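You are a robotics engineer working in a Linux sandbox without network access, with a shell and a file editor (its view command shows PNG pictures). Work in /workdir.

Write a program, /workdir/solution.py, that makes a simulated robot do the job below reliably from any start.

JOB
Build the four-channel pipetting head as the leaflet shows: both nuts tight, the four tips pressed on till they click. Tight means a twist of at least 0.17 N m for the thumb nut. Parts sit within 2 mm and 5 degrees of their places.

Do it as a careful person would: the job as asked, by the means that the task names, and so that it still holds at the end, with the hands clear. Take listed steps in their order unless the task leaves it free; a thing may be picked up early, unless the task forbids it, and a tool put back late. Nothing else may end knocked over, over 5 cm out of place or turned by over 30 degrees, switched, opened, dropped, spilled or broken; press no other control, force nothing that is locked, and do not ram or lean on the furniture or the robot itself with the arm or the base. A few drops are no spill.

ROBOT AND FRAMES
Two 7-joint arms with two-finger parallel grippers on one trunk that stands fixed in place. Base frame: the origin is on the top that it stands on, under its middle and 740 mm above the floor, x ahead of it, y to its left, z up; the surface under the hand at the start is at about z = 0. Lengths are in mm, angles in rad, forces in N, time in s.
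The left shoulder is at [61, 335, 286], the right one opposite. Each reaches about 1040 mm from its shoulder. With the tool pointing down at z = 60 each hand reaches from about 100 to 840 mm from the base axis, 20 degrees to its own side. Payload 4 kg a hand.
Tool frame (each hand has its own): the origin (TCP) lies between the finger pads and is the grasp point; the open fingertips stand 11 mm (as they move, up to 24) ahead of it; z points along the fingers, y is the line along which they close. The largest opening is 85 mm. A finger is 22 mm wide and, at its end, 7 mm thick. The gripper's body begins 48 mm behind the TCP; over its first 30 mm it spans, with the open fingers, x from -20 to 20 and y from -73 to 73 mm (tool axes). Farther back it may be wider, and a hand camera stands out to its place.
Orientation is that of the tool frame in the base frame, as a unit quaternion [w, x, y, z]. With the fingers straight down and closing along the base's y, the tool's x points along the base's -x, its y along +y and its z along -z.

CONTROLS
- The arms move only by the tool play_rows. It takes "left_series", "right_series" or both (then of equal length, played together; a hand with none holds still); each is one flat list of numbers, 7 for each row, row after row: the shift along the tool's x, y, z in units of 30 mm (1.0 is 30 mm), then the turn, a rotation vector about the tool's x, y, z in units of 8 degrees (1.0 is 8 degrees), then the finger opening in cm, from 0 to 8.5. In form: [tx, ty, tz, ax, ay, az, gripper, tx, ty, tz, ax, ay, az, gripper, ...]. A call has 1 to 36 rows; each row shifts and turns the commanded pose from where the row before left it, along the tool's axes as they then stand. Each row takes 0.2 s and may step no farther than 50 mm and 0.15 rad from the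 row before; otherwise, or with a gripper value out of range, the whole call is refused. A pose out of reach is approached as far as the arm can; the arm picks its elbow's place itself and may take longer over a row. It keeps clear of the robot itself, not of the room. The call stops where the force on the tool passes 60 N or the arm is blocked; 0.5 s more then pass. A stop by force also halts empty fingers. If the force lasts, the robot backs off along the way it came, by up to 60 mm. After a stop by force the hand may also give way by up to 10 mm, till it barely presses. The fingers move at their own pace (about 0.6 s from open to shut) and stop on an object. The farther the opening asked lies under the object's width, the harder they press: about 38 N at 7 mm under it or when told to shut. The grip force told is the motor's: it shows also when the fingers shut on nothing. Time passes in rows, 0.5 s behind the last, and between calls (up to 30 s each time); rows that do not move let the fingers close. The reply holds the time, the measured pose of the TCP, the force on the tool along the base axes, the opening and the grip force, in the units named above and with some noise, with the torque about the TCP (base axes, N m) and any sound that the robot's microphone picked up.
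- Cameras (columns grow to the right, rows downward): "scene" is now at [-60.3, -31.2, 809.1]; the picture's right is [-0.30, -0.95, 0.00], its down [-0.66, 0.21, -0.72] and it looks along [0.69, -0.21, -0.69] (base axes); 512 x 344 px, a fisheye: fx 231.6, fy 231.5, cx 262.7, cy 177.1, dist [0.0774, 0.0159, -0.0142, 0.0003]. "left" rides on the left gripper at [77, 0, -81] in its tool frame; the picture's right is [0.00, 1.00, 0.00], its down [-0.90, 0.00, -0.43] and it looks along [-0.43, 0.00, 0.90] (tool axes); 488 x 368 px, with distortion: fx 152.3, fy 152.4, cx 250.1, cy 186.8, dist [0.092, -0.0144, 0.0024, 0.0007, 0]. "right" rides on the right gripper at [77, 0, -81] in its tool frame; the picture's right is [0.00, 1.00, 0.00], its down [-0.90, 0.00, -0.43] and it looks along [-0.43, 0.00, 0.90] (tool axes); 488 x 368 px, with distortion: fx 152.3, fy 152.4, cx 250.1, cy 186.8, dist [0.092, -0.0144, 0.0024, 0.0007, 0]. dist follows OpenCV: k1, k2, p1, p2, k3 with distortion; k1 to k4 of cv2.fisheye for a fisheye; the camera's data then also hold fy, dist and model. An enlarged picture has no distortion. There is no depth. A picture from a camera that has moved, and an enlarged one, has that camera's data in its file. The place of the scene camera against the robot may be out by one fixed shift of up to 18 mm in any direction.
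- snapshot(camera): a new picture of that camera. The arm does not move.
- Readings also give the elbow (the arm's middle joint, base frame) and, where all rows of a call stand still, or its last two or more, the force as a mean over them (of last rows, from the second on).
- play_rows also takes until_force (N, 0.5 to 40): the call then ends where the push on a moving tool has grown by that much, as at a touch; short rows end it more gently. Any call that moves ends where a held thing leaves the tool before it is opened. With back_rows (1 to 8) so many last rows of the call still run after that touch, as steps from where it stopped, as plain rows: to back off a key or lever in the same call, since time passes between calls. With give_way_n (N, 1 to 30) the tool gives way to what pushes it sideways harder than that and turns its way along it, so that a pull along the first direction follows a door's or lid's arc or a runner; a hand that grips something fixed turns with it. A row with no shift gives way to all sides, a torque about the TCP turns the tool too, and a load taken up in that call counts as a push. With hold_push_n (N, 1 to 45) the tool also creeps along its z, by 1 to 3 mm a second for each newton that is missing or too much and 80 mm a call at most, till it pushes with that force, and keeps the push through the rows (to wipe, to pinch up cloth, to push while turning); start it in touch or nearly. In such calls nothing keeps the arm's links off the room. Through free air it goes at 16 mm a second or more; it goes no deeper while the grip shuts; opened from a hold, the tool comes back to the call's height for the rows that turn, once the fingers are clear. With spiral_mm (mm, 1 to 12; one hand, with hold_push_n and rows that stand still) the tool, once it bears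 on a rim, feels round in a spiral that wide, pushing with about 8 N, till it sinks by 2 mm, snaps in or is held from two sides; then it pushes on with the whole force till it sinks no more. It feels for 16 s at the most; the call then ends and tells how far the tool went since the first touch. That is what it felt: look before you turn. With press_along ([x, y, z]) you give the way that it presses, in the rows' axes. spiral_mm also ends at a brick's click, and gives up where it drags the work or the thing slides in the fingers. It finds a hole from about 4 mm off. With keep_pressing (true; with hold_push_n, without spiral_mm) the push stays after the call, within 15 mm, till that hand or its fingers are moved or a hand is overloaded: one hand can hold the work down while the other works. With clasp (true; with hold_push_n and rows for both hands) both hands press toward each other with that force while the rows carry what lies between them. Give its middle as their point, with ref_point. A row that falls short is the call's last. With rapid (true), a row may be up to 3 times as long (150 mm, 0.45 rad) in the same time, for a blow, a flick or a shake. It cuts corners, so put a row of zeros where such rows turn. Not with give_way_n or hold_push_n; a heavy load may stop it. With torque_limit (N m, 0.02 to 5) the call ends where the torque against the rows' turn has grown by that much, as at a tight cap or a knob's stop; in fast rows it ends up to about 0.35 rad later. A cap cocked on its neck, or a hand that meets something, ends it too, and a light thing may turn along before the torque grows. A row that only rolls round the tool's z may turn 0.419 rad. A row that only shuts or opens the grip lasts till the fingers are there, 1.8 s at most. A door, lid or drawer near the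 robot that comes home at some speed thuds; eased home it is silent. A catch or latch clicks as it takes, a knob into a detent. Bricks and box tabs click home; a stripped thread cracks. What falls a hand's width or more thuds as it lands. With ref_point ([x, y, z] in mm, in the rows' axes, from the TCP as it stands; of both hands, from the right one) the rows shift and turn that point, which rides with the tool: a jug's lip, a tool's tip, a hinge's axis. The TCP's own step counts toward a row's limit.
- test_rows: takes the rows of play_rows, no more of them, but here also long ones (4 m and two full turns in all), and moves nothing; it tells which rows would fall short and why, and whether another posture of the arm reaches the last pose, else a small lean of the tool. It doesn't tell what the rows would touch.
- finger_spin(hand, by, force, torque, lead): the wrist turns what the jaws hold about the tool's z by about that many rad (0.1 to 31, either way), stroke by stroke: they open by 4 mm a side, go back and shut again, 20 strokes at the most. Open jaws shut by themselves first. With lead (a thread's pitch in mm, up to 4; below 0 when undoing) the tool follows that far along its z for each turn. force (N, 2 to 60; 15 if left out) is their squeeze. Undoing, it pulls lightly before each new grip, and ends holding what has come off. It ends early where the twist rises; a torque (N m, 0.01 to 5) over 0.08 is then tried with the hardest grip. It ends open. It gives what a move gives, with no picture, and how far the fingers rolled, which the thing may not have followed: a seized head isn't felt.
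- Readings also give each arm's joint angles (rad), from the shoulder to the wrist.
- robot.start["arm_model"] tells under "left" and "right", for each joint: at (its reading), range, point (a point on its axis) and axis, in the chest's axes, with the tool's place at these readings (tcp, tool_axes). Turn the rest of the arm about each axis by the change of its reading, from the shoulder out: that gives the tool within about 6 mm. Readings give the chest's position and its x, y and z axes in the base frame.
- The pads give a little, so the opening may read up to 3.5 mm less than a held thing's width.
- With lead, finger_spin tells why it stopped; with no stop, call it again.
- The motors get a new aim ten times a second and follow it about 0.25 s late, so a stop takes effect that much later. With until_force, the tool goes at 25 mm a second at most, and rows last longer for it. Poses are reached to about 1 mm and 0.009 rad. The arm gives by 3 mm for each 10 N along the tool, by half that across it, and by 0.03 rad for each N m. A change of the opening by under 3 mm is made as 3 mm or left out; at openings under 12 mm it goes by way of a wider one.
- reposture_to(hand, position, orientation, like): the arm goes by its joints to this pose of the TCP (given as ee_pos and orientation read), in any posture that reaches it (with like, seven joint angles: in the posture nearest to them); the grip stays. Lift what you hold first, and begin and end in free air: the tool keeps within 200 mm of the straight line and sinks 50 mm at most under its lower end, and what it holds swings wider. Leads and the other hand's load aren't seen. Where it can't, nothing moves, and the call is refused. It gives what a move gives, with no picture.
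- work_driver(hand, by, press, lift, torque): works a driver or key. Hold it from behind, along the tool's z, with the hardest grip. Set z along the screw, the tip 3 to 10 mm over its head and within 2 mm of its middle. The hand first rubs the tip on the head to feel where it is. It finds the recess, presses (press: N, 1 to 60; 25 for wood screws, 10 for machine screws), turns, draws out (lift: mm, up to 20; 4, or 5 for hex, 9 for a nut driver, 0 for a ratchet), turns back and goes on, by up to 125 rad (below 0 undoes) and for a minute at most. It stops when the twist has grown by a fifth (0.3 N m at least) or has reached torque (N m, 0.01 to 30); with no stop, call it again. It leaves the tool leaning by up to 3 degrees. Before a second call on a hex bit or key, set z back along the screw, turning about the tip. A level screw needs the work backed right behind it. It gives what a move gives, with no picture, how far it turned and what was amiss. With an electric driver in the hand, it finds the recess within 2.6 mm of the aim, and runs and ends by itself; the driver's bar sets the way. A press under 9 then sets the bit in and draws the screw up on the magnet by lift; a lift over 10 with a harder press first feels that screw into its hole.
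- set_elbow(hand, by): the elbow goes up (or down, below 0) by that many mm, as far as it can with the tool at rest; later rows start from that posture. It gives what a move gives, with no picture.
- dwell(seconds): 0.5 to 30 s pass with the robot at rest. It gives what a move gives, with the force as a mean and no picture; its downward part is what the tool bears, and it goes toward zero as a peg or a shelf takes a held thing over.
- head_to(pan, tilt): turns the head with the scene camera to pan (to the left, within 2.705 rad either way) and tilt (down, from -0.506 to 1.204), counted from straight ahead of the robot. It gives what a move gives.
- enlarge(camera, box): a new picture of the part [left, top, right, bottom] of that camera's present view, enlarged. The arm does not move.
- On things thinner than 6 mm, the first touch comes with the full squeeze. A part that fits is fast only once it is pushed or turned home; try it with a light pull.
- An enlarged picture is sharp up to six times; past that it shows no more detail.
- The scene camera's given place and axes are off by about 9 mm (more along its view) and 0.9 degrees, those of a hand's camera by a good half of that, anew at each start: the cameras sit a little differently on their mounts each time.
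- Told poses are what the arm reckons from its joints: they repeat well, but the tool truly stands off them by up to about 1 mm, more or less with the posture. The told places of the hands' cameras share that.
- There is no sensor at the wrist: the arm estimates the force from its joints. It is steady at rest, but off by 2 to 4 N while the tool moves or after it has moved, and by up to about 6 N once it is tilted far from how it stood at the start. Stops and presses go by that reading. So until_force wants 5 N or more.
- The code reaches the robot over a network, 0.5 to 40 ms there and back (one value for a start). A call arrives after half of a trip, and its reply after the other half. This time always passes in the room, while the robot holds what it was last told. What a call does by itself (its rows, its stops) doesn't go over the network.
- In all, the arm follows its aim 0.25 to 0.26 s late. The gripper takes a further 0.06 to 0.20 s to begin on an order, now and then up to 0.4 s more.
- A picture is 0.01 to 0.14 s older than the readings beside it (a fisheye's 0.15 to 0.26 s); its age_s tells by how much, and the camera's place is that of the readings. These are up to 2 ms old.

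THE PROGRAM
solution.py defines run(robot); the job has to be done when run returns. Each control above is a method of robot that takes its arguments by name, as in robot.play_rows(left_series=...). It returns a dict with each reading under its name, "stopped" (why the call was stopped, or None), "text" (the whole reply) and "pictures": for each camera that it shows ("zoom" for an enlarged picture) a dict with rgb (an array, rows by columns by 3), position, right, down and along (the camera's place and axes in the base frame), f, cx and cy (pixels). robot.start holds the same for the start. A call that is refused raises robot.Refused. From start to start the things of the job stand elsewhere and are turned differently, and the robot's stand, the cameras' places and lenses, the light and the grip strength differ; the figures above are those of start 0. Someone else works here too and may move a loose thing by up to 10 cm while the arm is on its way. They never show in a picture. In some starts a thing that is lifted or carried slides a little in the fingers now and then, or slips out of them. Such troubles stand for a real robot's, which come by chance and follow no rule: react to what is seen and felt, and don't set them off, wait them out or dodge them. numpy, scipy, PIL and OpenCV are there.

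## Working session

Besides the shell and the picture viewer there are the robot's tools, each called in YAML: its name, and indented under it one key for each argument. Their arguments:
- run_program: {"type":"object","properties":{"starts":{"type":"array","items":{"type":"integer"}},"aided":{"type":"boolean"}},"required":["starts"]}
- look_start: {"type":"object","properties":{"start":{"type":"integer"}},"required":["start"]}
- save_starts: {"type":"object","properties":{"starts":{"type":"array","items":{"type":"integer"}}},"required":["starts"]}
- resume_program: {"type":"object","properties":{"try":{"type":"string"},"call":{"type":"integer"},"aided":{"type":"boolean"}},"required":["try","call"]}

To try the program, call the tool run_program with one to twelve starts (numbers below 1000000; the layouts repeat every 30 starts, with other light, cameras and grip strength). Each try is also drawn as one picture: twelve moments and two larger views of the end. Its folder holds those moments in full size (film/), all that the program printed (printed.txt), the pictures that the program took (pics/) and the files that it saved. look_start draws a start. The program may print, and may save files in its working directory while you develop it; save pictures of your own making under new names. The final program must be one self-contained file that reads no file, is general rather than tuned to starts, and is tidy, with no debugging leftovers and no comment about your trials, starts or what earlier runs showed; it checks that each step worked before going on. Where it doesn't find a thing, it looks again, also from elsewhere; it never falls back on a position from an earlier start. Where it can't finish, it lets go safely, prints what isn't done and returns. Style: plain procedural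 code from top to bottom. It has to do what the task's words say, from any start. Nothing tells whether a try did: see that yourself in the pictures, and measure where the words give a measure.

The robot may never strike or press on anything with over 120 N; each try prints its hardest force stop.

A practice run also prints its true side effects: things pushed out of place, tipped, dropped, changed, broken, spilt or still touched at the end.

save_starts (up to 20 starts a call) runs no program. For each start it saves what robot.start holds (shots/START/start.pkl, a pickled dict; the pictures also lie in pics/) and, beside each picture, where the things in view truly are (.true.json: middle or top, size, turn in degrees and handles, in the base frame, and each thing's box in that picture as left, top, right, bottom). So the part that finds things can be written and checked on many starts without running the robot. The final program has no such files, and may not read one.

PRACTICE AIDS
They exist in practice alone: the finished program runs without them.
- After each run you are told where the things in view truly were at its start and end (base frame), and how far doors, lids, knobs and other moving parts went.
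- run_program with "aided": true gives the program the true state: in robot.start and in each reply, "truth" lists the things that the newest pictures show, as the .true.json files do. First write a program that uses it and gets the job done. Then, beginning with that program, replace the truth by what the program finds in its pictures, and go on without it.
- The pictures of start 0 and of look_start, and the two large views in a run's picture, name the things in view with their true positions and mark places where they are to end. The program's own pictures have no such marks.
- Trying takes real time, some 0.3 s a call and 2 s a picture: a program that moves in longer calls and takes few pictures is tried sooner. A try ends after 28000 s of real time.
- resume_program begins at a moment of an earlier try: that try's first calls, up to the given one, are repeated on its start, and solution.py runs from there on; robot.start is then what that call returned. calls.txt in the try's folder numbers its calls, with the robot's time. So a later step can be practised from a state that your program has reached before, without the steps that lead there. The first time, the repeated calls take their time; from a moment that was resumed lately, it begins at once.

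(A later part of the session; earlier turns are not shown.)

```bash
cd /workdir && cat src/a_head.py src/b_motion.py
```

```text
"""Builds the four-channel pipetting head.

The scene camera finds the things, each hand's camera is calibrated on the head's foot, and then every part is
looked at from near by, gripped, checked in the hand, put in its place by feel and checked there.
Lengths are in mm, angles in rad, and poses are 4 x 4 matrices in the robot's base frame.
"""
from contextlib import suppress
from functools import lru_cache, reduce
from itertools import product
from types import SimpleNamespace

import cv2
import numpy as np
from scipy.spatial.transform import Rotation

HANDS = ("left", "right")
SIDE = {"left": 1, "right": -1}
UP = np.array([0.0, 0.0, 1.0])
AROUND = np.array(list(product((-1, 0, 1), (-1, 0, 1), (0,))))
SHOULDER = {hand: np.array([60.0, 330.0 * SIDE[hand], 286.0]) for hand in HANDS}
UPPER_ARM, FOREARM, WRIST_TO_TCP = 421.0, 314.0, 310.0

# The leaflet's steps: each kind of part, its places along the head's foot and the height at which it sits there.
CHANNELS = (-40.5, -13.5, 13.5, 40.5)
STUDS = (-78.0, 78.0)
PLACES = {"piston": CHANNELS, "guide": (0.0,), "ring": CHANNELS, "cylinder": CHANNELS, "clamp": (0.0,), "nut": STUDS,
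          "tip": CHANNELS}
SEAT = {"piston": 20.0, "guide": 62.0, "ring": 70.0, "cylinder": 79.0, "clamp": 120.0, "nut": 128.0, "tip": 128.0}
MOUTH = {"piston": 30.0, "guide": 141.5, "ring": 103.0, "cylinder": 103.0, "clamp": 142.5, "nut": 141.5, "tip": 142.5}
NAME = {"piston": "piston", "guide": "guide plate", "ring": "seal ring", "cylinder": "cylinder", "clamp": "clamp plate",
        "nut": "thumb nut", "tip": "tip"}
FALLS_BACK = {"ring": 0.55, "nut": 0.35}
LYING_TILT = {"piston": 1.617, "tip": 1.62}
FIRST_TOUCH = {"nut": 5.3, "tip": 3.7}
THREAD_PITCH, NUT_TORQUE, LAST_TORQUE, WOUND_BACK = 1.0, 0.2, 0.28, 1.3
MOST_TILT = 0.03

# Where the pads may press on a part: its width there, the lowest and highest height, and heights to aim at.
GRIP = {"piston": (8.0, 22, 80, (66,)), "ring": (15.4, 0, 9, (4.5,)), "cylinder": (16.0, 0, 41, (30, 20)),
        "nut": (24.0, 4, 14, (9,)), "tip": (11.6, 12, 34, (25.5,)), "guide": (30.0, 0, 8, (4,)), "clamp": (30.0, 0, 8, (4,))}
SPARE, HOVER, MOST_LEAN = 10.0, 45.0, 0.55

# Round parts as (radius, height) outlines, from the foot outward, up and in again.
PROFILE = {
    "piston": [(0, 0), (7, 0), (7, 16), (4, 16), (4, 80.5), (2.6, 83), (0, 83)],
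    "ring": [(4.3, 0.8), (5, 0), (7.6, 0), (7.6, 9), (5, 9), (4.3, 8.2)],
    "cylinder": [(0, 32), (4.3, 32), (4.3, 1), (5.3, 0), (8, 0), (8, 41), (4.4, 41), (4.4, 55.5), (3, 63.3), (0, 63.3)],
    "nut": [(3, 0.9), (3.9, 0), (8, 0), (8, 4), (11.9, 4), (11.9, 14), (3.1, 14)],
    "tip": [(0, 16), (4.7, 16), (4.7, 0), (6.2, 0), (6.2, 16), (5.6, 16), (4.9, 42), (0.8, 84), (0, 84)],
}
PLATE_HOLES = {"guide": (5.6, 6.0), "clamp": (5.4, 3.8)}
RACK_PLACES = [(x, y) for x in (-63, -21, 21, 63) for y in (-25, 25)]
IN_RACK = {"piston": 4.0, "tip": 12.0}
ON_STAND = 14.0
TABLE_REACH = (560.0, 365.0)

# The room that things take, as rounded prisms: middle x and y, half length, half width, corner radius, foot, top.
SOLIDS = {
    "piston": [(0, 0, 0, 0, 7, 0, 16), (0, 0, 0, 0, 4, 16, 83)],
    "ring": [(0, 0, 0, 0, 7.6, 0, 9)],
    "cylinder": [(0, 0, 0, 0, 8, 0, 41), (0, 0, 0, 0, 4.4, 41, 63.3)],
    "nut": [(0, 0, 0, 0, 12, 0, 14)],
    "tip": [(0, 0, 0, 0, 6.2, 0, 16), (0, 0, 0, 0, 5.4, 16, 50), (0, 0, 0, 0, 3, 50, 84)],
    "guide": [(0, 0, 92, 15, 0, 0, 8)],
    "clamp": [(0, 0, 92, 15, 0, 0, 8)],
    "base": [(0, 0, 115, 40, 0, 0, 8), (0, 0, 92, 18, 0, 8, 30), *[(x, 0, 0, 0, 6.3, 30, 62) for x in STUDS],
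             *[(x, 0, 0, 0, 4.4, 62, 141.5) for x in STUDS]],
    "rack": [(0, 0, 90, 50, 0, 0, 12), *[(x, y, 0, 0, 3.5, 12, 24) for x, y in RACK_PLACES]],
    "stand": [(-60, 0, 5, 53, 0, 0, 14), (60, 0, 5, 53, 0, 0, 14), (0, 0, 60, 10, 0, 0, 6)],
    "leaflet": [(0, 148.5, 212, 150, 0, -120, 0)],
    "wall": [(0, 150, 700, 150, 0, 0, 900)],
    "table": [(0, 0, 1500, 1500, 0, -100, 0)],
    "robot": [(0, 0, 0, 0, 55, 0, 45), (0, 0, 0, 0, 30, 45, 330), (2, 0, 72, 22, 4, 105, 142),
              (60, 330, 0, 0, 52, 0, 345), (60, -330, 0, 0, 52, 0, 345)],
}
SUPPORTS = ("table", "base", "rack", "stand")

# Colours against the table's: ranges of log(red / green), log(blue / green) and log(brightness).
SLATE = ((-0.25, 0.1), (0.06, 0.32), (-3, 0.15))
TINT = {
    "piston": [((-0.2, 0.25), (-0.3, 0.25), (-3, 3))],
    "cylinder": [((-0.15, 0.25), (-0.35, 0.06), (-1.3, 3)), ((-0.15, 0.2), (-0.3, 0.2), (-0.1, 3))],
    "ring": [((0.35, 3), (-0.5, 0.4), (-3, 3))],
    "nut": [((-0.25, 0.6), (-3, -0.33), (-3, 3)), ((-0.25, 0.2), (-3, 0.05), (0.4, 3))],
    "tip": [((-3, -0.18), (0.25, 3), (-3, 3))],
    "guide": [((-3, -0.3), (-3, 0.05), (-3, 3))],
    "clamp": [((-0.2, 0.15), (0.0, 0.32), (-3, -0.4))],
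    "base": [SLATE],
    "rack": [SLATE],
    "leaflet": [((-0.15, 0.1), (0.0, 0.2), (0.0, 3))],
    "wall": [((0.0, 0.3), (-0.4, -0.08), (-3, 0.1))],
}


class Trouble(Exception):
    """A step went wrong; the job may try it again."""


# ---------------------------------------------------------------- geometry

def frame(position=(0, 0, 0), turn=(0, 0, 0)):
    pose = np.eye(4)
    pose[:3, :3] = Rotation.from_rotvec(turn).as_matrix()
    pose[:3, 3] = position
    return pose


def spin(angle):
    return frame(turn=(0, 0, angle))


def inverse(pose):
    back = np.eye(4)
    back[:3, :3] = pose[:3, :3].T
    back[:3, 3] = -pose[:3, 3] @ pose[:3, :3]
    return back


def apply(pose, points):
    return np.asarray(points, float) @ pose[:3, :3].T + pose[:3, 3]


def shifted(pose, by):
    moved = np.array(pose)
    moved[..., :3, 3] += by
    return moved


def turn_of(pose):
    return Rotation.from_matrix(pose[:3, :3]).as_rotvec()


def size_of(vectors):
    return np.linalg.norm(vectors, axis=-1)


def unit(vectors):
    return vectors / (size_of(vectors)[..., None] + 1e-12)


def heading(vector):
    return np.arctan2(vector[1], vector[0])


def tilt_of(pose):
    return np.arccos(np.clip(pose[..., 2, 2], -1, 1))


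def blend(start, end, share):
    pose = start @ frame(turn=share * turn_of(inverse(start) @ end))
    pose[:3, 3] = start[:3, 3] + share * (end[:3, 3] - start[:3, 3])
    return pose


def height_of(kind):
    return max(solid[6] for solid in SOLIDS[kind])


def middle_of(kind, pose):
    return apply(pose, height_of(kind) / 2 * UP)


@lru_cache(None)
def rim_of(solid, shrink=1.0):
    """Points round the foot and round the top of a solid."""
    x, y, length, width, radius, foot, top = solid
    angle = np.arange(16) * np.pi / 8
    out = np.column_stack([np.cos(angle), np.sin(angle)])
    flat = [x, y] + shrink * (out / np.abs(out).max(axis=1, keepdims=True) * [length, width] + out * radius)
    return np.vstack([np.column_stack([flat, np.full(16, z)]) for z in (foot, top)])


def lowest_point(kind, pose):
    """The middle of the places on which a part bears, at the height of the lowest."""
    points = apply(pose, np.vstack([rim_of(solid) for solid in SOLIDS[kind]]))
    lowest = points[:, 2].min()
    return np.array([*points[points[:, 2] < lowest + 3, :2].mean(axis=0), lowest])


def has_fallen(kind, pose):
    """Whether this is a long round part that does not stand."""
    return kind in PROFILE and kind not in FALLS_BACK and tilt_of(pose) > 0.1


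def right_way_up(kind, pose):
    """Of the two poses of a ring, which is the same at both ends, the one that points up."""
    return pose @ frame(height_of(kind) * UP, (np.pi, 0, 0)) if kind == "ring" and pose[2, 2] < 0 else pose


def add_thing(job, kind, pose, seen_by=None):
    """Notes a thing. A loose one is noted with the camera that saw it, a fixed or mounted one without."""
    thing = SimpleNamespace(kind=kind, pose=right_way_up(kind, pose), seen_by=seen_by, solids=SOLIDS[kind],
                            examined=False)
    job.things.append(thing)
    return thing


def lose(job, thing):
    """Strikes a thing off the list, and notes where to look for it first."""
    job.things = [other for other in job.things if other is not thing]
    job.lost_at = thing.pose[:3, 3]


def doubt(job, thing):
    """Strikes off a thing that may never have been there, so that the next search rather finds it elsewhere."""
    job.empty.append(middle_of(thing.kind, thing.pose))
    lose(job, thing)


def things_of(job, kind):
    return [thing for thing in job.things if thing.kind == kind]


def loose(job, kind):
    return [thing for thing in things_of(job, kind) if thing.seen_by]


# ---------------------------------------------------------------- the arms and the room they need

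def arm_shape(hand, position, pointing):
    """With the elbow up: the way from the shoulder to the wrist, and the forearm's direction."""
    reach = position - WRIST_TO_TCP * pointing - SHOULDER[hand]
    span = size_of(reach)
    bend = np.arccos(np.clip((span ** 2 - UPPER_ARM ** 2 - FOREARM ** 2) / (2 * UPPER_ARM * FOREARM), -1, 1))
    slope = np.arccos(reach[..., 2] / span) + np.arctan2(UPPER_ARM * np.sin(bend), FOREARM + UPPER_ARM * np.cos(bend))
    return reach, unit(reach * [1, 1, 0]) * np.sin(slope)[..., None] + UP * np.cos(slope)[..., None]


def roll_of(hand, poses):
    """The last joint's angle: 0 where the camera is on the outside of the wrist's bend."""
    forearm = arm_shape(hand, poses[..., :3, 3], poses[..., :3, 2])[1]
    return np.arctan2((forearm * poses[..., :3, 1]).sum(-1), (forearm * poses[..., :3, 0]).sum(-1))


def tool_pose(hand, position, roll, pointing=-UP):
    position, pointing = np.array(position, float), unit(np.array(pointing, float))
    aside = unit(np.cross(pointing, arm_shape(hand, position, pointing)[1]))
    pose = np.eye(4)
    pose[:3] = np.column_stack([np.cross(aside, pointing), aside, pointing, position])
    return pose @ spin(-roll)


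def strain(hand, poses):
    """How near the poses lie to the arm's limits: 0 where it is at ease, 1 or more where it cannot go."""
    pointing = poses[..., :3, 2]
    reach, forearm = arm_shape(hand, poses[..., :3, 3], pointing)
    kink = np.arccos(np.clip((forearm * pointing).sum(-1), -1, 1))
    twist = np.arccos(np.clip((unit(np.cross(forearm, pointing)) * unit(np.cross(UP, reach))).sum(-1), -1, 1))
    return np.max([0 * kink, (320 - size_of(reach)) / 65, (size_of(reach) - 620) / 100, (220 - size_of(reach[..., :2])) / 120,
                   (kink - 1.7) / 0.28, (0.6 - kink) / 0.35, (twist - 1.0) / 0.9,
                   (np.abs(roll_of(hand, poses)) - 1.7) / 1.0], axis=0)


def fingertip(opening):
    return np.interp(opening, (16, 30, 45, 85), (24.2, 23.4, 22, 11))


@lru_cache(None)
def gripper_balls(opening):
    """The gripper and the wrist as balls (x, y, z, radius) in the tool frame."""
    inner, tip = opening / 2, fingertip(opening - 10)
    finger = [(x, inner + 3.2, z, 3.2) for x in (-7.8, -2.6, 2.6, 7.8) for z in np.linspace(tip - 3.2, -10, 6)]
    finger += [(x, inner + y, tip, 0) for x in (-11, 11) for y in (0, 6.5)]
    finger += [(x, inner + 13, z, 0) for x in (-8, 8) for z in np.linspace(tip - 7, -19, 6)]
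    finger += [(0, inner + 6.5, z, 6.5) for z in np.linspace(tip - 12, -19, 4)]
    finger += [(0, inner + 6, -32, 15), (0, inner + 19, -32, 15), (0, inner + 22, -52, 20), (0, 50, -70, 21),
               (0, 25, -67, 20), (0, 20, -90, 27), (63, 30, -153, 23)]
    finger += [(-43, 4, -95, 13), (-43, 4, -108, 13), (-55, 5, -83, 0), *[(-55, 15, z, 0) for z in (-83, -101, -120)]]
    middle = [(0, 0, -67, 20), (0, 0, -120, 43), (0, 0, -155, 45), (82, 0, -98, 25), (55, 0, -115, 20),
              (63, 0, -153, 23), *[(0, 0, z, 55) for z in (-200, -245, -290, -325)]]
    return np.vstack([finger, np.array(finger) * [1, -1, 1, 1], middle])


def part_balls(kind, hold):
    """A held part as balls in the tool frame."""
    if kind not in PROFILE:
        balls = np.array([(x, y, 4, 4) for x in np.linspace(-88, 88, 23) for y in (-11, 11)])
    else:
        balls = np.array([(0, 0, z, radius) for *_, radius, foot, top in SOLIDS[kind] for z in np.linspace(foot, top, 4)])
        balls[:, 2] = np.clip(balls[:, 2], balls[:, 3], height_of(kind) - balls[:, 3])
    return np.column_stack([apply(hold, balls[:, :3]), balls[:, 3]])


def arm_links(job, hand):
    """An arm as it stands, as things."""
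    tool = measured(job, hand)
    joints = [SHOULDER[hand], np.array(job.reading[hand + "_elbow"]), apply(tool, -WRIST_TO_TCP * UP), tool[:3, 3]]
    links = []
    for start, end, radius in zip(joints, joints[1:], (65, 55, 80)):
        along = unit(end - start)
        pose = frame(start, unit(np.cross(UP, along)) * np.arccos(np.clip(along[2], -1, 1)))
        links.append(SimpleNamespace(kind="robot", pose=pose, seen_by=None,
                                     solids=[(0, 0, 0, 0, radius, -30, size_of(end - start) + 30)]))
    return links


def gaps(things, poses, balls, most=30.0):
    """For each solid of the things near by and each pose of the balls, the least gap between them."""
    points = (np.einsum("nij,kj->nki", poses[:, :3, :3], balls[:, :3]) + poses[:, None, :3, 3]).reshape(-1, 3)
    radii = np.tile(balls[:, 3], len(poses))
    low, high = points.T - radii - most, points.T + radii + most
    least = [np.full(len(poses), most)]
    for thing in things:
        doubt = 25.0 if thing.kind == "wall" else 1.5 if thing.seen_by else 0.0
        corners = apply(thing.pose, np.vstack([rim_of(solid) for solid in thing.solids]))
        within = (low < corners.max(axis=0)[:, None] + doubt) & (high > corners.min(axis=0)[:, None] - doubt)
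        near = np.flatnonzero(within[0] & within[1] & within[2])
        local = apply(inverse(thing.pose), points[near])
        for x, y, length, width, radius, foot, top in thing.solids if len(near) else ():
            over = np.abs(local[:, :2] - [x, y]) - [length, width]
            side = size_of(np.maximum(over, 0)) + np.minimum(over.max(axis=1), 0) - radius - doubt
            end = np.maximum(foot - local[:, 2], local[:, 2] - top)
            gap = np.full(len(points), most)
            gap[near] = np.hypot(np.maximum(side, 0), np.maximum(end, 0)) + np.minimum(np.maximum(side, end), 0) - radii[near]
            least.append(gap.reshape(len(poses), len(balls)).min(axis=1))
    return np.array(least)


def room_at(things, points, most=30.0):
    """How far each point lies from the nearest of the things."""
    return gaps(things, shifted(np.tile(np.eye(4), (len(points), 1, 1)), points), np.zeros((1, 4)), most).min(axis=0)


# ---------------------------------------------------------------- moving the hands

def measured(job, hand):
    w, x, y, z = job.reading[hand + "_orientation"]
    return frame(job.reading[hand + "_ee_pos"], Rotation.from_quat([x, y, z, w]).as_rotvec())


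def series(job, hand, path):
    rows, at = [], job.aim[hand]
    for pose in path:
        step = inverse(at) @ pose
        rows += [*(step[:3, 3] / 30), *(turn_of(step) / np.radians(8)), job.opening[hand] / 10]
        at = pose
    return {hand + "_series": [float(value) for value in rows]}


def play(job, hand, path, rest=0, **options):
    """Plays a row for each pose, then still rows. Tells why the robot stopped, or None."""
    path = list(path) + [path[-1] if len(path) else job.aim[hand]] * rest
    for first in range(0, len(path), 36):
        part = path[first:first + 36]
        job.reading = job.robot.play_rows(**series(job, hand, part), **options)
        job.aim[hand] = part[-1]
        if job.reading["stopped"] or options.keys() & {"hold_push_n", "give_way_n"}:
            job.aim[hand] = measured(job, hand)
            return job.reading["stopped"]
    return None


def steps(start, end, step):
    """Poses along a straight way, in even steps."""
    count = int(np.ceil(max(size_of(end[:3, 3] - start[:3, 3]) / step, size_of(turn_of(inverse(start) @ end)) / 0.05, 0.1)))
    return [blend(start, end, (index + 1) / count) for index in range(count)]


def swing(hand, start, end, step=36.0, turn=0.11):
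    """Poses along a straight way, gently begun and ended, on which the last joint turns evenly."""
    first, last = [np.array([*pose[:3, 3], *pose[:3, 2], roll_of(hand, pose)]) for pose in (start, end)]
    shares = np.linspace(0, 1, 13)
    marks = [tool_pose(hand, at[:3], at[6], at[3:6]) for at in first + shares[:, None] * (last - first)]
    effort = np.cumsum([0] + [max(size_of(move[:3, 3]) / step, size_of(turn_of(move)) / turn, 1e-3)
                              for move in (inverse(one) @ other for one, other in zip(marks, marks[1:]))])
    paces = np.cumsum([0.4, *[1] * int(effort[-1]), 0.6, *[0.25] * int(effort[-1] > 0.5)])
    shares = np.interp(paces / paces[-1] * effort[-1], effort, shares)
    return [tool_pose(hand, at[:3], at[6], at[3:6]) for at in first + shares[:, None] * (last - first)]


def move(job, hand, path, rest=0):
    """Goes along a path through free air and checks that the hand has arrived."""
    stopped = play(job, hand, path, rest)
    for allowed in (3, 3, 7):
        off = inverse(path[-1]) @ measured(job, hand)
        if not stopped and size_of(off[:3, 3]) < allowed and size_of(turn_of(off)) < allowed / 100:
            job.aim[hand] = blend(path[-1], measured(job, hand), 0.4 if rest else 0.0)
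            return
        stopped = stopped or play(job, hand, [], 3)
    job.aim[hand] = measured(job, hand)
    raise Trouble(f"the {hand} hand did not get to {np.round(path[-1][:3, 3])} ({stopped or 'out of reach'})")


def feel_toward(job, hand, goal, force, step=3.0):
    """Goes slowly toward the goal till it touches something. Tells how far short of it the hand has stayed."""
    if size_of(goal[:3, 3] - job.aim[hand][:3, 3]) > 0.2:
        play(job, hand, steps(job.aim[hand], goal, step), until_force=force)
    return size_of(goal[:3, 3] - measured(job, hand)[:3, 3])


def set_fingers(job, hand, opening):
    job.opening[hand] = opening
    play(job, hand, [], 3)
    return job.reading[hand + "_opening"]


def other_hand(hand):
    return HANDS[1 - HANDS.index(hand)]


def load_of(job, hand):
    """The gripper and what it holds, as balls."""
    held = job.held and job.held.hand == hand
    return np.vstack([gripper_balls(job.opening[hand]), *([part_balls(job.held.kind, job.held.hold)] if held else [])])


def clearance(job, hand, poses):
    """The room that the hand has at each pose. It needs less from the robot, which keeps clear of itself."""
    robot = things_of(job, "robot") + arm_links(job, other_hand(hand))
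    room = gaps([thing for thing in job.things if thing.kind != "robot"], np.array(poses), load_of(job, hand))
    return np.minimum(room.min(axis=0), gaps(robot, np.array(poses), load_of(job, hand)).min(axis=0) * 4 + 16)


def arch(job, hand, start, goal):
    """The lowest way that goes up, across and down with room to spare, or None. A long way also stays over
    whatever part may stand unnoticed on the table."""
    lowest = min(start[2, 3], goal[2, 3])
    if size_of((goal - start)[:2, 3]) > 110:
        lowest = max(lowest, 90 + load_of(job, hand)[:, 2:].sum(axis=1).max())
    for height in range(int(lowest), 470, 20):
        corners = [start, *[shifted(pose, max(0, height - pose[2, 3]) * UP) for pose in (start, goal)], goal]
        across = np.array([corners[1], *swing(hand, corners[1], corners[2], 12.0, 0.07)])
        share = np.minimum(np.arange(len(across)), np.arange(len(across))[::-1])
        at_ease = strain(hand, across).max() < max(1.08, strain(hand, start) + 0.05)
        if at_ease and np.all(clearance(job, hand, across) > np.minimum(4 + 3 * share, 20)):
            upright = [clearance(job, hand, [low, *steps(low, high, 8.0)]) for low, high in (corners[:2], corners[:1:-1])]
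            if all(room.min() > min(1.0, room[0] - 1.0) for room in upright):
                return [pose for one, other in zip(corners, corners[1:]) if not np.allclose(one, other, atol=1e-3)
                        for pose in swing(hand, one, other)] or [goal]
    return None


def way_out(job, hand, pose):
    """The pose a little to one side of this one from which the hand can rise most freely."""
    asides = [shifted(pose, (90 * np.cos(yaw), 90 * np.sin(yaw), 15)) for yaw in np.arange(12) * np.pi / 6]
    columns = [np.array([shifted(aside, rise * UP) for rise in range(0, 200, 20)]) for aside in asides]
    columns.sort(key=lambda column: 25 * strain(hand, column).max() - clearance(job, hand, column).min())
    return next((column[0] for column in columns[:6] if arch(job, hand, pose, column[0])), pose)


def robot_agrees(job, hand, path):
    """Asks the robot whether its joints and its own body let the hand follow a path."""
    marks = path[::-1][::int(np.ceil(len(path) / 36))][::-1]
    try:
        return "would fall short" not in job.robot.test_rows(**series(job, hand, marks))["text"]
    except job.robot.Refused:
        return True


def route(job, hand, goal, beyond=None):
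    """A free path to the goal, from which the hand can also go straight on to the pose beyond; or None.
    It leaves the parking pose by the ready pose, and tight corners sideways."""
    if goal is not job.ready[hand]:
        park(job, other_hand(hand))
    if is_parked(job, hand):
        start, lead = job.ready[hand], swing(hand, job.aim[hand], job.ready[hand])
    else:
        raise_elbow(job, hand)
        start, lead = job.aim[hand], []
    for detour in range(3):
        stops = [way_out(job, hand, start), *[job.ready[hand]] * (detour - 1), way_out(job, hand, goal)] if detour else []
        legs = [arch(job, hand, *ends) for ends in zip([start, *stops], [*stops, goal])]
        if all(legs):
            path = sum(legs, lead)
            if robot_agrees(job, hand, path + (steps(goal, beyond, 15.0) if beyond is not None else [])):
                return path
    return None


def raise_elbow(job, hand):
    """Brings the elbow back up if it has drifted aside of the upright plane through the shoulder and the wrist."""
    tool = measured(job, hand)
    aside = unit(np.cross(UP, arm_shape(hand, tool[:3, 3], tool[:3, 2])[0]))
    if abs((job.reading[hand + "_elbow"] - SHOULDER[hand]) @ aside) > 130 and job.aim[hand] is not job.raised_at:
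        job.reading = job.robot.set_elbow(hand=hand, by=200)
        job.aim[hand] = job.raised_at = measured(job, hand)


def is_parked(job, hand):
    return size_of(job.aim[hand][:3, 3] - job.parking[hand][:3, 3]) < 20


def travel(job, hand, goal, rest=3):
    path = route(job, hand, goal)
    if path is None:
        raise Trouble(f"the {hand} hand has no free way to {np.round(goal[:3, 3])}")
    move(job, hand, path, rest)


def unwind(job, hand, goal):
    """Takes an arm by its joints to a pose in free air, into the posture that has the elbow up."""
    x, y, z, w = Rotation.from_matrix(goal[:3, :3]).as_quat()
    like = [-SIDE[hand] * float(heading(goal[:3, 3] - SHOULDER[hand])), 0, 0, 1.4, 0, 1.3, 0]
    job.reading = job.robot.reposture_to(hand=hand, position=goal[:3, 3].tolist(), like=like,
                                         orientation=[float(part) for part in (w, x, y, z)])
    job.aim[hand] = measured(job, hand)


def park(job, hand):
    """Takes an arm out of the way; one that is stuck first feels its way back and up."""
    if is_parked(job, hand):
        return
    try:
        travel(job, hand, job.ready[hand], 0)
    except Trouble:
        feel_toward(job, hand, job.aim[hand] @ frame(-40 * UP), 15, 5.0)
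        feel_toward(job, hand, shifted(job.aim[hand], max(0, 380 - job.aim[hand][2, 3]) * UP), 15, 5.0)
        job.aim[hand] = measured(job, hand)
        if job.aim[hand][2, 3] < 280:
            raise
        unwind(job, hand, job.ready[hand])
    unwind(job, hand, job.parking[hand])


def raise_the_arms(job):
    """Parks both arms high over the table, each toward where its hand began, since no wall stands that way."""
    bearings = {hand: heading(job.aim[hand][:3, 3] - SHOULDER[hand]) for hand in HANDS}
    crowding = max(0, bearings["right"] - bearings["left"] - 0.8) / 2
    for hand in HANDS:
        around = frame(SHOULDER[hand] * [1, 1, 0], (bearings[hand] + SIDE[hand] * crowding) * UP)
        job.parking[hand] = tool_pose(hand, apply(around, (460, 0, 810)), 0, around[:3, :3] @ (1, 0, -0.3))
        job.ready[hand] = tool_pose(hand, apply(around, (330, 0, 380)), 0)
        move(job, hand, steps(job.aim[hand], shifted(job.aim[hand], max(1, 380 - job.aim[hand][2, 3]) * UP), 20))
        unwind(job, hand, job.ready[hand])
        move(job, hand, swing(hand, job.aim[hand], job.parking[hand]))
```

```bash
cd /workdir && cat src/c_vision.py
```

```text
# ---------------------------------------------------------------- pictures

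def make_view(rgb, camera, told, f, centre):
    """A pinhole picture; told is the camera's pose as the robot reckons it, stress the extra weight of level edges."""
    light = cv2.GaussianBlur(np.log(np.arange(12, 268, dtype=np.float32))[rgb], (0, 0), 0.8)
    return SimpleNamespace(rgb=rgb, light=light, camera=camera, told=told, f=f, centre=np.array(centre, float),
                           hidden=np.zeros(rgb.shape[:2], np.uint8), maps={}, masked={}, stress=0.0)


def told_pose(picture):
    pose = np.eye(4)
    pose[:3] = np.transpose([picture[key] for key in ("right", "down", "along", "position")])
    return frame(pose[:3, 3], turn_of(pose))


def camera_pose(job, view):
    return view.told @ job.correction[view.camera]


def project(job, view, points):
    local = apply(inverse(camera_pose(job, view)), points)
    return local[..., :2] / np.maximum(local[..., 2:], 1.0) * view.f + view.centre


def point_seen(job, view, pixel, height):
    """The point at this height that a pixel shows."""
    camera = camera_pose(job, view)
    ray = camera[:3, :3] @ [*(pixel - view.centre), view.f]
    return camera[:3, 3] + ray * (height - camera[2, 3]) / ray[2]


def pixel_size(job, view, point):
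    return max(apply(inverse(camera_pose(job, view)), point)[2], 20.0) / view.f


def lens_matrix(f, fy, centre):
    return np.array([[f, 0, centre[0]], [0, fy, centre[1]], [0, 0, 1]])


def look_at(job, camera, point, width):
    """An enlarged picture, about so many mm wide around the point."""
    lens = job.lens[camera]
    eye = told_pose(lens) if camera == "scene" else measured(job, camera) @ job.mount[camera] @ job.correction[camera]
    local = np.maximum(apply(inverse(eye), point), [-np.inf, -np.inf, 20.0])
    model = cv2.fisheye if lens.get("model") == "fisheye" else cv2
    pixel = model.projectPoints(local.reshape(1, 1, 3), np.zeros(3), np.zeros(3),
                                lens_matrix(lens["f"], lens.get("fy", lens["f"]), (lens["cx"], lens["cy"])),
                                np.array(lens.get("dist", [0] * 4), float))[0].ravel()
    size = np.array(lens["rgb"].shape[1::-1])
    half = np.clip(width / 2 * lens["f"] / size_of(local), size[0] / 14, size[1] / 2 - 1)
    pixel = np.clip(pixel, half, size - half)
    box = [float(edge) for edge in (*(pixel - half), *(pixel + half))]
    picture = job.robot.enlarge(camera=camera, box=box)["pictures"]["zoom"]
    told = told_pose(picture)
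    if camera in HANDS:  # The hand moves by its own readings, so its camera is placed by them too.
        told[:3, 3] = job.reading[camera + "_ee_pos"] - told[:3, :3] @ inverse(job.mount[camera])[:3, 3]
    return make_view(picture["rgb"], camera, told, picture["f"], (picture["cx"], picture["cy"]))


def stitch(tiles):
    """Joins the scene camera's pictures into one that looks straight down on the table."""
    told = frame(tiles[0].told[:3, 3], np.pi * unit(np.array([1.0, -1.0, 0.0])))
    scale, size = 0.75, (1840, 1200)
    f, centre = told[2, 3] / scale, (np.array([690, 820]) - told[1::-1, 3]) / scale
    total, weight = np.zeros((*size[::-1], 3), np.float32), np.full(size[::-1], 1e-6, np.float32)
    for tile in tiles:
        warp = lens_matrix(f, f, centre) @ (inverse(told) @ tile.told)[:3, :3] @ np.linalg.inv(
            lens_matrix(tile.f, tile.f, tile.centre))
        share = cv2.warpPerspective(np.outer(*map(np.bartlett, tile.rgb.shape[:2])).astype(np.float32) ** 2, warp, size)
        total += share[..., None] * cv2.warpPerspective(tile.rgb, warp, size, None, cv2.INTER_CUBIC, cv2.BORDER_REPLICATE)
        weight += share
    return make_view((total / weight[..., None]).round().astype(np.uint8), "scene", told, f, centre)


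def overview(job):
    for hand in HANDS:
        park(job, hand)
    return stitch([look_at(job, "scene", (x, y, 0), 370) for x in (50, 350, 650) for y in (-560, -290, 0, 290, 560)])


def note_table_colour(job, views):
    """The table fills most of these pictures, and is lighter than most of what else they show."""
    colours = np.vstack([view.light[::4, ::4].reshape(-1, 3) for view in views])
    ranked = colours[np.argsort(colours.sum(axis=1))]
    job.table_colour[views[0].camera] = np.median(ranked[int(0.45 * len(ranked)):int(0.85 * len(ranked))], axis=0)


def hide(job, view, thing):
    """Takes a known thing out of the picture. What lies flat stays in it, since parts may stand on it, and so
    does the leaflet's lower end, since they may show against it."""
    for solid in [(0, 175, 212, 125, 0, -120, 0)] if thing.kind == "leaflet" else thing.solids:
        points = np.linspace(*np.split(apply(thing.pose, rim_of(solid)), 2), 12).reshape(-1, 3)
        points = points[apply(inverse(camera_pose(job, view)), points)[:, 2] > 30]
        if len(points) and (thing.kind not in SUPPORTS or solid[6] > 30):
            hull = cv2.convexHull(project(job, view, points).astype(np.int32))
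            cv2.fillConvexPoly(view.hidden, hull, 1)
            cv2.polylines(view.hidden, [hull], True, 1, 5)
    view.masked = {}


# ---------------------------------------------------------------- outlines
# An outline is an array of rows (point, tangent, shade). Shade 1 means that the picture is darker to the tangent's
# left, seen from above; 0 that either side may be.

def circle(centre, radius, gap, shade=0):
    count = max(4, int(2 * np.pi * radius / gap))
    angle = np.arange(count) * 2 * np.pi / count
    cos, sin, zero = np.cos(angle), np.sin(angle), np.zeros(count)
    return np.column_stack([centre + radius * np.column_stack([cos, sin, zero]), -sin, cos, zero, zero + shade])


def segment(start, end, gap, shade=0):
    start, end = np.array(start, float), np.array(end, float)
    count = max(1, int(size_of(end - start) / gap))
    points = start + (np.arange(count)[:, None] + 0.5) / count * (end - start)
    return np.column_stack([points, np.tile([*unit(end - start), shade], (count, 1))])


def slab_outline(length, width, low, high, eye, gap, shade=0):
    """The top edges of a slab and the foot of each side that faces the eye."""
    edges = []
    for x, y in ((1, 0), (0, 1), (-1, 0), (0, -1)):
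        middle = np.array([x * length, y * width, 0]) / 2
        half = np.array([-y * (length - 9), x * (width - 9), 0]) / 2
        facing = (eye - middle) @ [x, y, 0] > 0
        if facing and low is not None:
            edges.append(segment(middle - half + low * UP, middle + half + low * UP, gap, shade))
        edges.append(segment(middle - half + high * UP, middle + half + high * UP, gap, 0 if facing else shade))
    return np.vstack(edges)


@lru_cache(None)
def section_of(kind):
    """Where a round part is solid, by height and radius in tenths of a mm."""
    section = np.zeros((900, 130), np.uint8)
    cv2.fillPoly(section, [np.round(np.array(PROFILE[kind]) * 10).astype(np.int32) + [0, 10]], 1)
    section = cv2.copyMakeBorder(section, 0, 0, 2, 0, cv2.BORDER_REFLECT)
    return cv2.erode(section, np.ones((3, 3), np.uint8))[:, 2:]


def round_outline(kind, eye, gap):
    """The rims and flanks of a round part that the eye can see."""
    profile = np.array(PROFILE[kind], float)
    edges = []
    for before, here, after in zip(np.roll(profile, 1, 0), profile, np.roll(profile, -1, 0)):
        if here[0] > 0 and unit(here - before) @ unit(after - here) < 0.9:
            edges.append(circle(here[1] * UP, here[0], gap))
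        wide, rise = after - here
        if rise > 2:
            cosine = (here[0] + wide / rise * (eye[2] - here[1])) / max(np.hypot(*eye[:2]), 1e-6)
            for sign in (-1, 1) * bool(abs(cosine) < 1):
                angle = heading(eye) + sign * np.arccos(cosine)
                out = np.array([np.cos(angle), np.sin(angle), 0])
                steep = size_of(unit(eye - here[1] * UP)[:2])
                edges.append(segment(here[0] * out + here[1] * UP, after[0] * out + after[1] * UP, gap / max(steep, 0.2)))
    edges = np.vstack(edges)
    rays = edges[:, None, :3] + unit(eye - edges[:, None, :3]) * np.geomspace(0.4, 90, 36)[:, None]
    across = np.clip(np.hypot(rays[..., 0], rays[..., 1]) * 10 + 0.5, 0, 129).astype(int)
    along = np.clip(rays[..., 2] * 10 + 10.5, 0, 899).astype(int)
    return edges[~section_of(kind)[along, across].any(axis=1)]


def outline(kind, eye, gap):
    """What an eye at this place, in the thing's own frame, sees of it."""
    if kind in PROFILE:
        return round_outline(kind, eye, gap)
    if kind in PLATE_HOLES:
        channel, stud = PLATE_HOLES[kind]
        holes = [circle([x, 0, 8], stud if x in STUDS else channel, gap) for x in CHANNELS + STUDS]
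        return np.vstack([slab_outline(184, 30, 0, 8, eye, 2 * gap), *holes])
    if kind == "rack":
        return slab_outline(180, 100, 0, 12, eye, 2 * gap, 1)
    if kind == "leaflet":
        corners = [(-211, 150, 0), (-211, 0, 0), (211, 0, 0), (211, 150, 0)]
        return np.vstack([segment(start, end, 2 * gap) for start, end in zip(corners, corners[1:])])
    if kind == "wall":
        return segment((-600, 0, 0), (600, 0, 0), 3 * gap)
    holes = [circle([x, 0, 30], 7.95, gap, 1) for x in CHANNELS]
    return np.vstack([slab_outline(229.7, 79.7, 0, 6.7, eye, 2 * gap, 1), slab_outline(184, 36, None, 30, eye, 2 * gap), *holes])


def placed_outline(job, view, kind, pose, pixels=3.0):
    """The outline in the base frame, with points some pixels apart, and the unit normals in the picture."""
    eye = apply(inverse(pose), camera_pose(job, view)[:3, 3])
    edges = outline(kind, eye, max(0.5, pixels * pixel_size(job, view, pose[:3, 3])))
    cells = project(job, view, apply(pose, edges[:, :3])) // (0.8 * pixels)
    edges = edges[np.unique(cells @ [1, 1e5], return_index=True)[1]]
    points = apply(pose, edges[:, :3])
    along = unit(project(job, view, points + 0.01 * edges[:, 3:6] @ pose[:3, :3].T) - project(job, view, points))
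    return points, along[:, ::-1] * [-1, 1], edges[:, 6]


@lru_cache(None)
def body_points(kind):
    """Points at which a thing shows its own colour."""
    if kind == "wall":
        return np.array([(x, 0, 40) for x in range(-600, 601, 50)])
    if kind in PROFILE:
        return np.vstack([rim_of(solid, 0.7)[::2] for solid in SOLIDS[kind][:2]])
    return rim_of(SOLIDS[kind][0], 0.85)[16:]


# ---------------------------------------------------------------- matching outlines to pictures

def edge_map(view):
    """The edges of a picture, as (cos, sin) of twice their angle."""
    xx = yy = xy = 0
    for channel in cv2.split(view.light):
        dx, dy = cv2.Sobel(channel, -1, 1, 0, scale=1 / 8), cv2.Sobel(channel, -1, 0, 1, scale=1 / 8)
        xx, yy, xy = xx + dx * dx, yy + dy * dy, xy + dx * dy
    return np.dstack([xx - yy, 2 * xy]) / (xx + yy + 6 * np.median(xx + yy) + 0.012 ** 2)[..., None]


def tint_map(job, view, kind):
    """How well each pixel has a kind's colour, from 0 to 1."""
    mix = np.array([[1, -1, 0], [0, -1, 1], [1 / 3, 1 / 3, 1 / 3]])
    colour = cv2.split(cv2.transform(view.light, np.column_stack([mix, -mix @ job.table_colour[view.camera]])))
    within = (reduce(np.minimum, (np.minimum(value - low, high - value) for value, (low, high) in zip(colour, ranges)))
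              for ranges in TINT[kind])
    return reduce(np.maximum, within).clip(-0.04, 0.04) / 0.08 + 0.5


def picture_map(job, view, name, blur):
    """The "edges" of a picture, its "open" parts or those with a kind's colour, without what is hidden."""
    if name not in view.maps:
        whole = edge_map(view) if name == "edges" else view.hidden * 0 + 1 if name == "open" else tint_map(job, view, name)
        view.maps[name] = whole.astype(np.float16)
    if (name, blur) not in view.masked:
        shown = view.maps[name].astype(np.float32)
        shown[view.hidden > 0] = 0
        shown = cv2.GaussianBlur(shown, (0, 0), blur)
        shown[[0, -1]] = shown[:, [0, -1]] = 0
        view.masked = {**dict(list(view.masked.items())[-11:]), (name, blur): shown}
    return view.masked[name, blur]


def sample(job, view, name, blur, points):
    shown = picture_map(job, view, name, blur)
    pixels = np.rint(project(job, view, points)).astype(int)
    return shown[pixels[..., 1].clip(0, shown.shape[0] - 1), pixels[..., 0].clip(0, shown.shape[1] - 1)]


def scores(job, views, kind, pose, shifts=np.zeros((1, 3)), blur=1.0, balance=0.0):
    """How well the pictures show the thing, by its edges and its colour, from 0 to 1, for each shift of the pose.
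    With a balance of 1 its ends count as much as its long sides, so that mere stripes score nothing."""
    total = 0.0
    for view in views:
        points, normals, _ = placed_outline(job, view, kind, pose, 1.5 + 1.5 * blur)
        double = np.column_stack([normals[:, 0] ** 2 - normals[:, 1] ** 2, 2 * normals[:, 0] * normals[:, 1]])
        weights = 1 + view.stress * normals[:, 1:] ** 2 - balance * double @ double.mean(axis=0)[:, None]
        edges = np.einsum("spk,pk->s", sample(job, view, "edges", blur, points + shifts[:, None]), double * weights / weights.sum())
        tint = sample(job, view, kind, blur, apply(pose, body_points(kind)) + shifts[:, None]).mean(axis=1)
        shown = np.maximum(sample(job, view, "open", blur, points[::3] + shifts[:, None]).mean(axis=1), 0.7)
        total += edges / shown * (0.3 + 0.7 * np.minimum(1.3 * tint / shown, 1))
    return total / len(views)


def search(job, views, kind, poses, reach, count=1, axes=((1, 0, 0), (0, 1, 0)), pitch=None):
    """The best few of the poses, each shifted within reach along the axes, as (score, pose)."""
    size = min(pixel_size(job, view, poses[0][:3, 3]) for view in views)
    pitch = pitch or max(size, reach / 14)
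    marks = np.arange(-np.ceil(reach / pitch), np.ceil(reach / pitch) + 1) * pitch
    shifts = np.array(list(product(marks, repeat=len(axes)))) @ np.array(axes, float)
    shifts = shifts[size_of(shifts) <= reach + pitch / 2]
    found, blur = [], float(max(1, round(0.6 * pitch / size)))
    for pose in poses:
        merit = np.concatenate([scores(job, views, kind, pose, shifts[first:first + 3000], blur)
                                for first in range(0, len(shifts), 3000)])
        for _ in range(min(count, 3)):
            found.append((float(merit.max()), shifted(pose, shifts[merit.argmax()])))
            merit[size_of(shifts - shifts[merit.argmax()]) < 4 * pitch] = 0
    return best_first(found)[:count]


def nearest_edges(view, pixels, normals, shade, reach):
    """How far along each normal the picture's edge lies, in pixels, and how much that is to be trusted."""
    marks = np.arange(-reach - 1, reach + 1.01, 0.5)
    strip = 0
    for aside in (-1.5, 0, 1.5):
        spots = (pixels + aside * normals[:, ::-1] * [1, -1])[:, None] + marks[:, None] * normals[:, None]
        strip = strip + cv2.remap(view.light, spots.astype(np.float32), None, cv2.INTER_CUBIC, None, cv2.BORDER_REPLICATE) / 3
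    change = strip[:, 2:] - strip[:, :-2]
    strength = np.where(shade[:, None] * change.sum(axis=2) < 0, 0, size_of(change))
    left, middle, right = strength[:, :-2], strength[:, 1:-1], strength[:, 2:]
    merit = np.where((middle > left) & (middle >= right), np.sqrt(middle) * np.exp(-0.85 * (marks[2:-2] / reach) ** 2), 0)
    pick = np.arange(len(pixels)), merit.argmax(axis=1)
    offset = marks[2:-2][pick[1]] + (left - right)[pick] / np.minimum((left - 2 * middle + right)[pick], -1e-9) / 4
    inside = np.all((pixels > 3) & (pixels < np.array(view.hidden.shape[::-1]) - 4), axis=1)
    inside[inside] = view.hidden[tuple(pixels[inside].astype(int).T[::-1])] == 0
    trust = inside * (merit[pick] > 0) * (middle[pick] > 0.02) * np.minimum(middle[pick] / 0.08, 1)
    return np.where(trust > 0, offset, 0), trust


def fit(job, views, kind, pose, free, reaches=(5, 3, 2, 2), calibrate=False):
    """Fits the pose to the pictures' edges and gives (score, pose). free lists the twists (shift, turn about the
    thing's middle) allowed, each as long as it is likely to be. With calibrate, the camera's own place is fitted too."""
    free = np.array(free, float).reshape(-1, 6)
    mount = np.diag([8, 8, 8, 0.012, 0.012, 0.012]) if calibrate else np.zeros((0, 6))
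    total = np.zeros(len(free) + len(mount))
    for reach in reaches:
        slopes, offsets, trusts = [], [], []
        pivot = middle_of(kind, pose) if kind in PLACES else pose[:3, 3]
        for view in views:
            points, normals, shade = placed_outline(job, view, kind, pose)
            pixels = project(job, view, points)
            offset, trust = nearest_edges(view, pixels, normals, shade, reach)
            camera = camera_pose(job, view)
            flows = [twist[:3] + np.cross(twist[3:], points - pivot) for twist in free]
            flows += [-camera[:3, :3] @ twist[:3] - np.cross(camera[:3, :3] @ twist[3:], points - camera[:3, 3])
                      for twist in mount]
            slopes.append(((project(job, view, points + 1e-3 * np.array(flows)) - pixels) * normals).sum(axis=2).T / 1e-3)
            offsets.append(offset)
            trusts.append(trust)
        slope, offset, trust = np.vstack(slopes), np.concatenate(offsets), np.concatenate(trusts)
        change = np.zeros(len(total))
        for _ in range(8):
            weight = trust / (1 + ((offset - slope @ change) / max(0.6, reach / 4)) ** 2)
            change = np.linalg.solve(slope.T @ (slope * weight[:, None]) + 4 * np.eye(len(total)),
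                                     slope.T @ (weight * offset) - 4 * total)
        total += change
        twist = change[:len(free)] @ free
        pose = frame(pivot + twist[:3], twist[3:]) @ shifted(pose, -pivot)
        if calibrate:
            twist = change[len(free):] @ mount
            job.correction[views[0].camera] = job.correction[views[0].camera] @ frame(twist[:3], twist[3:])
    return float(scores(job, views, kind, pose)[0]), pose


def twists(shifts=(), turns=()):
    return [[*shift, 0, 0, 0] for shift in shifts] + [[0, 0, 0, *turn] for turn in turns]


SLIDE = twists([(5, 0, 0), (0, 5, 0)])
SLIDE_AND_TURN = SLIDE + twists(turns=[(0, 0, 0.1)])
ANY_WAY = twists(5 * np.eye(3), 0.2 * np.eye(3))


def best_first(entries):
    return sorted(entries, key=lambda entry: -entry[0])


def best_of(entries):
    return max(entries, key=lambda entry: entry[0], default=(0.0, None))
```

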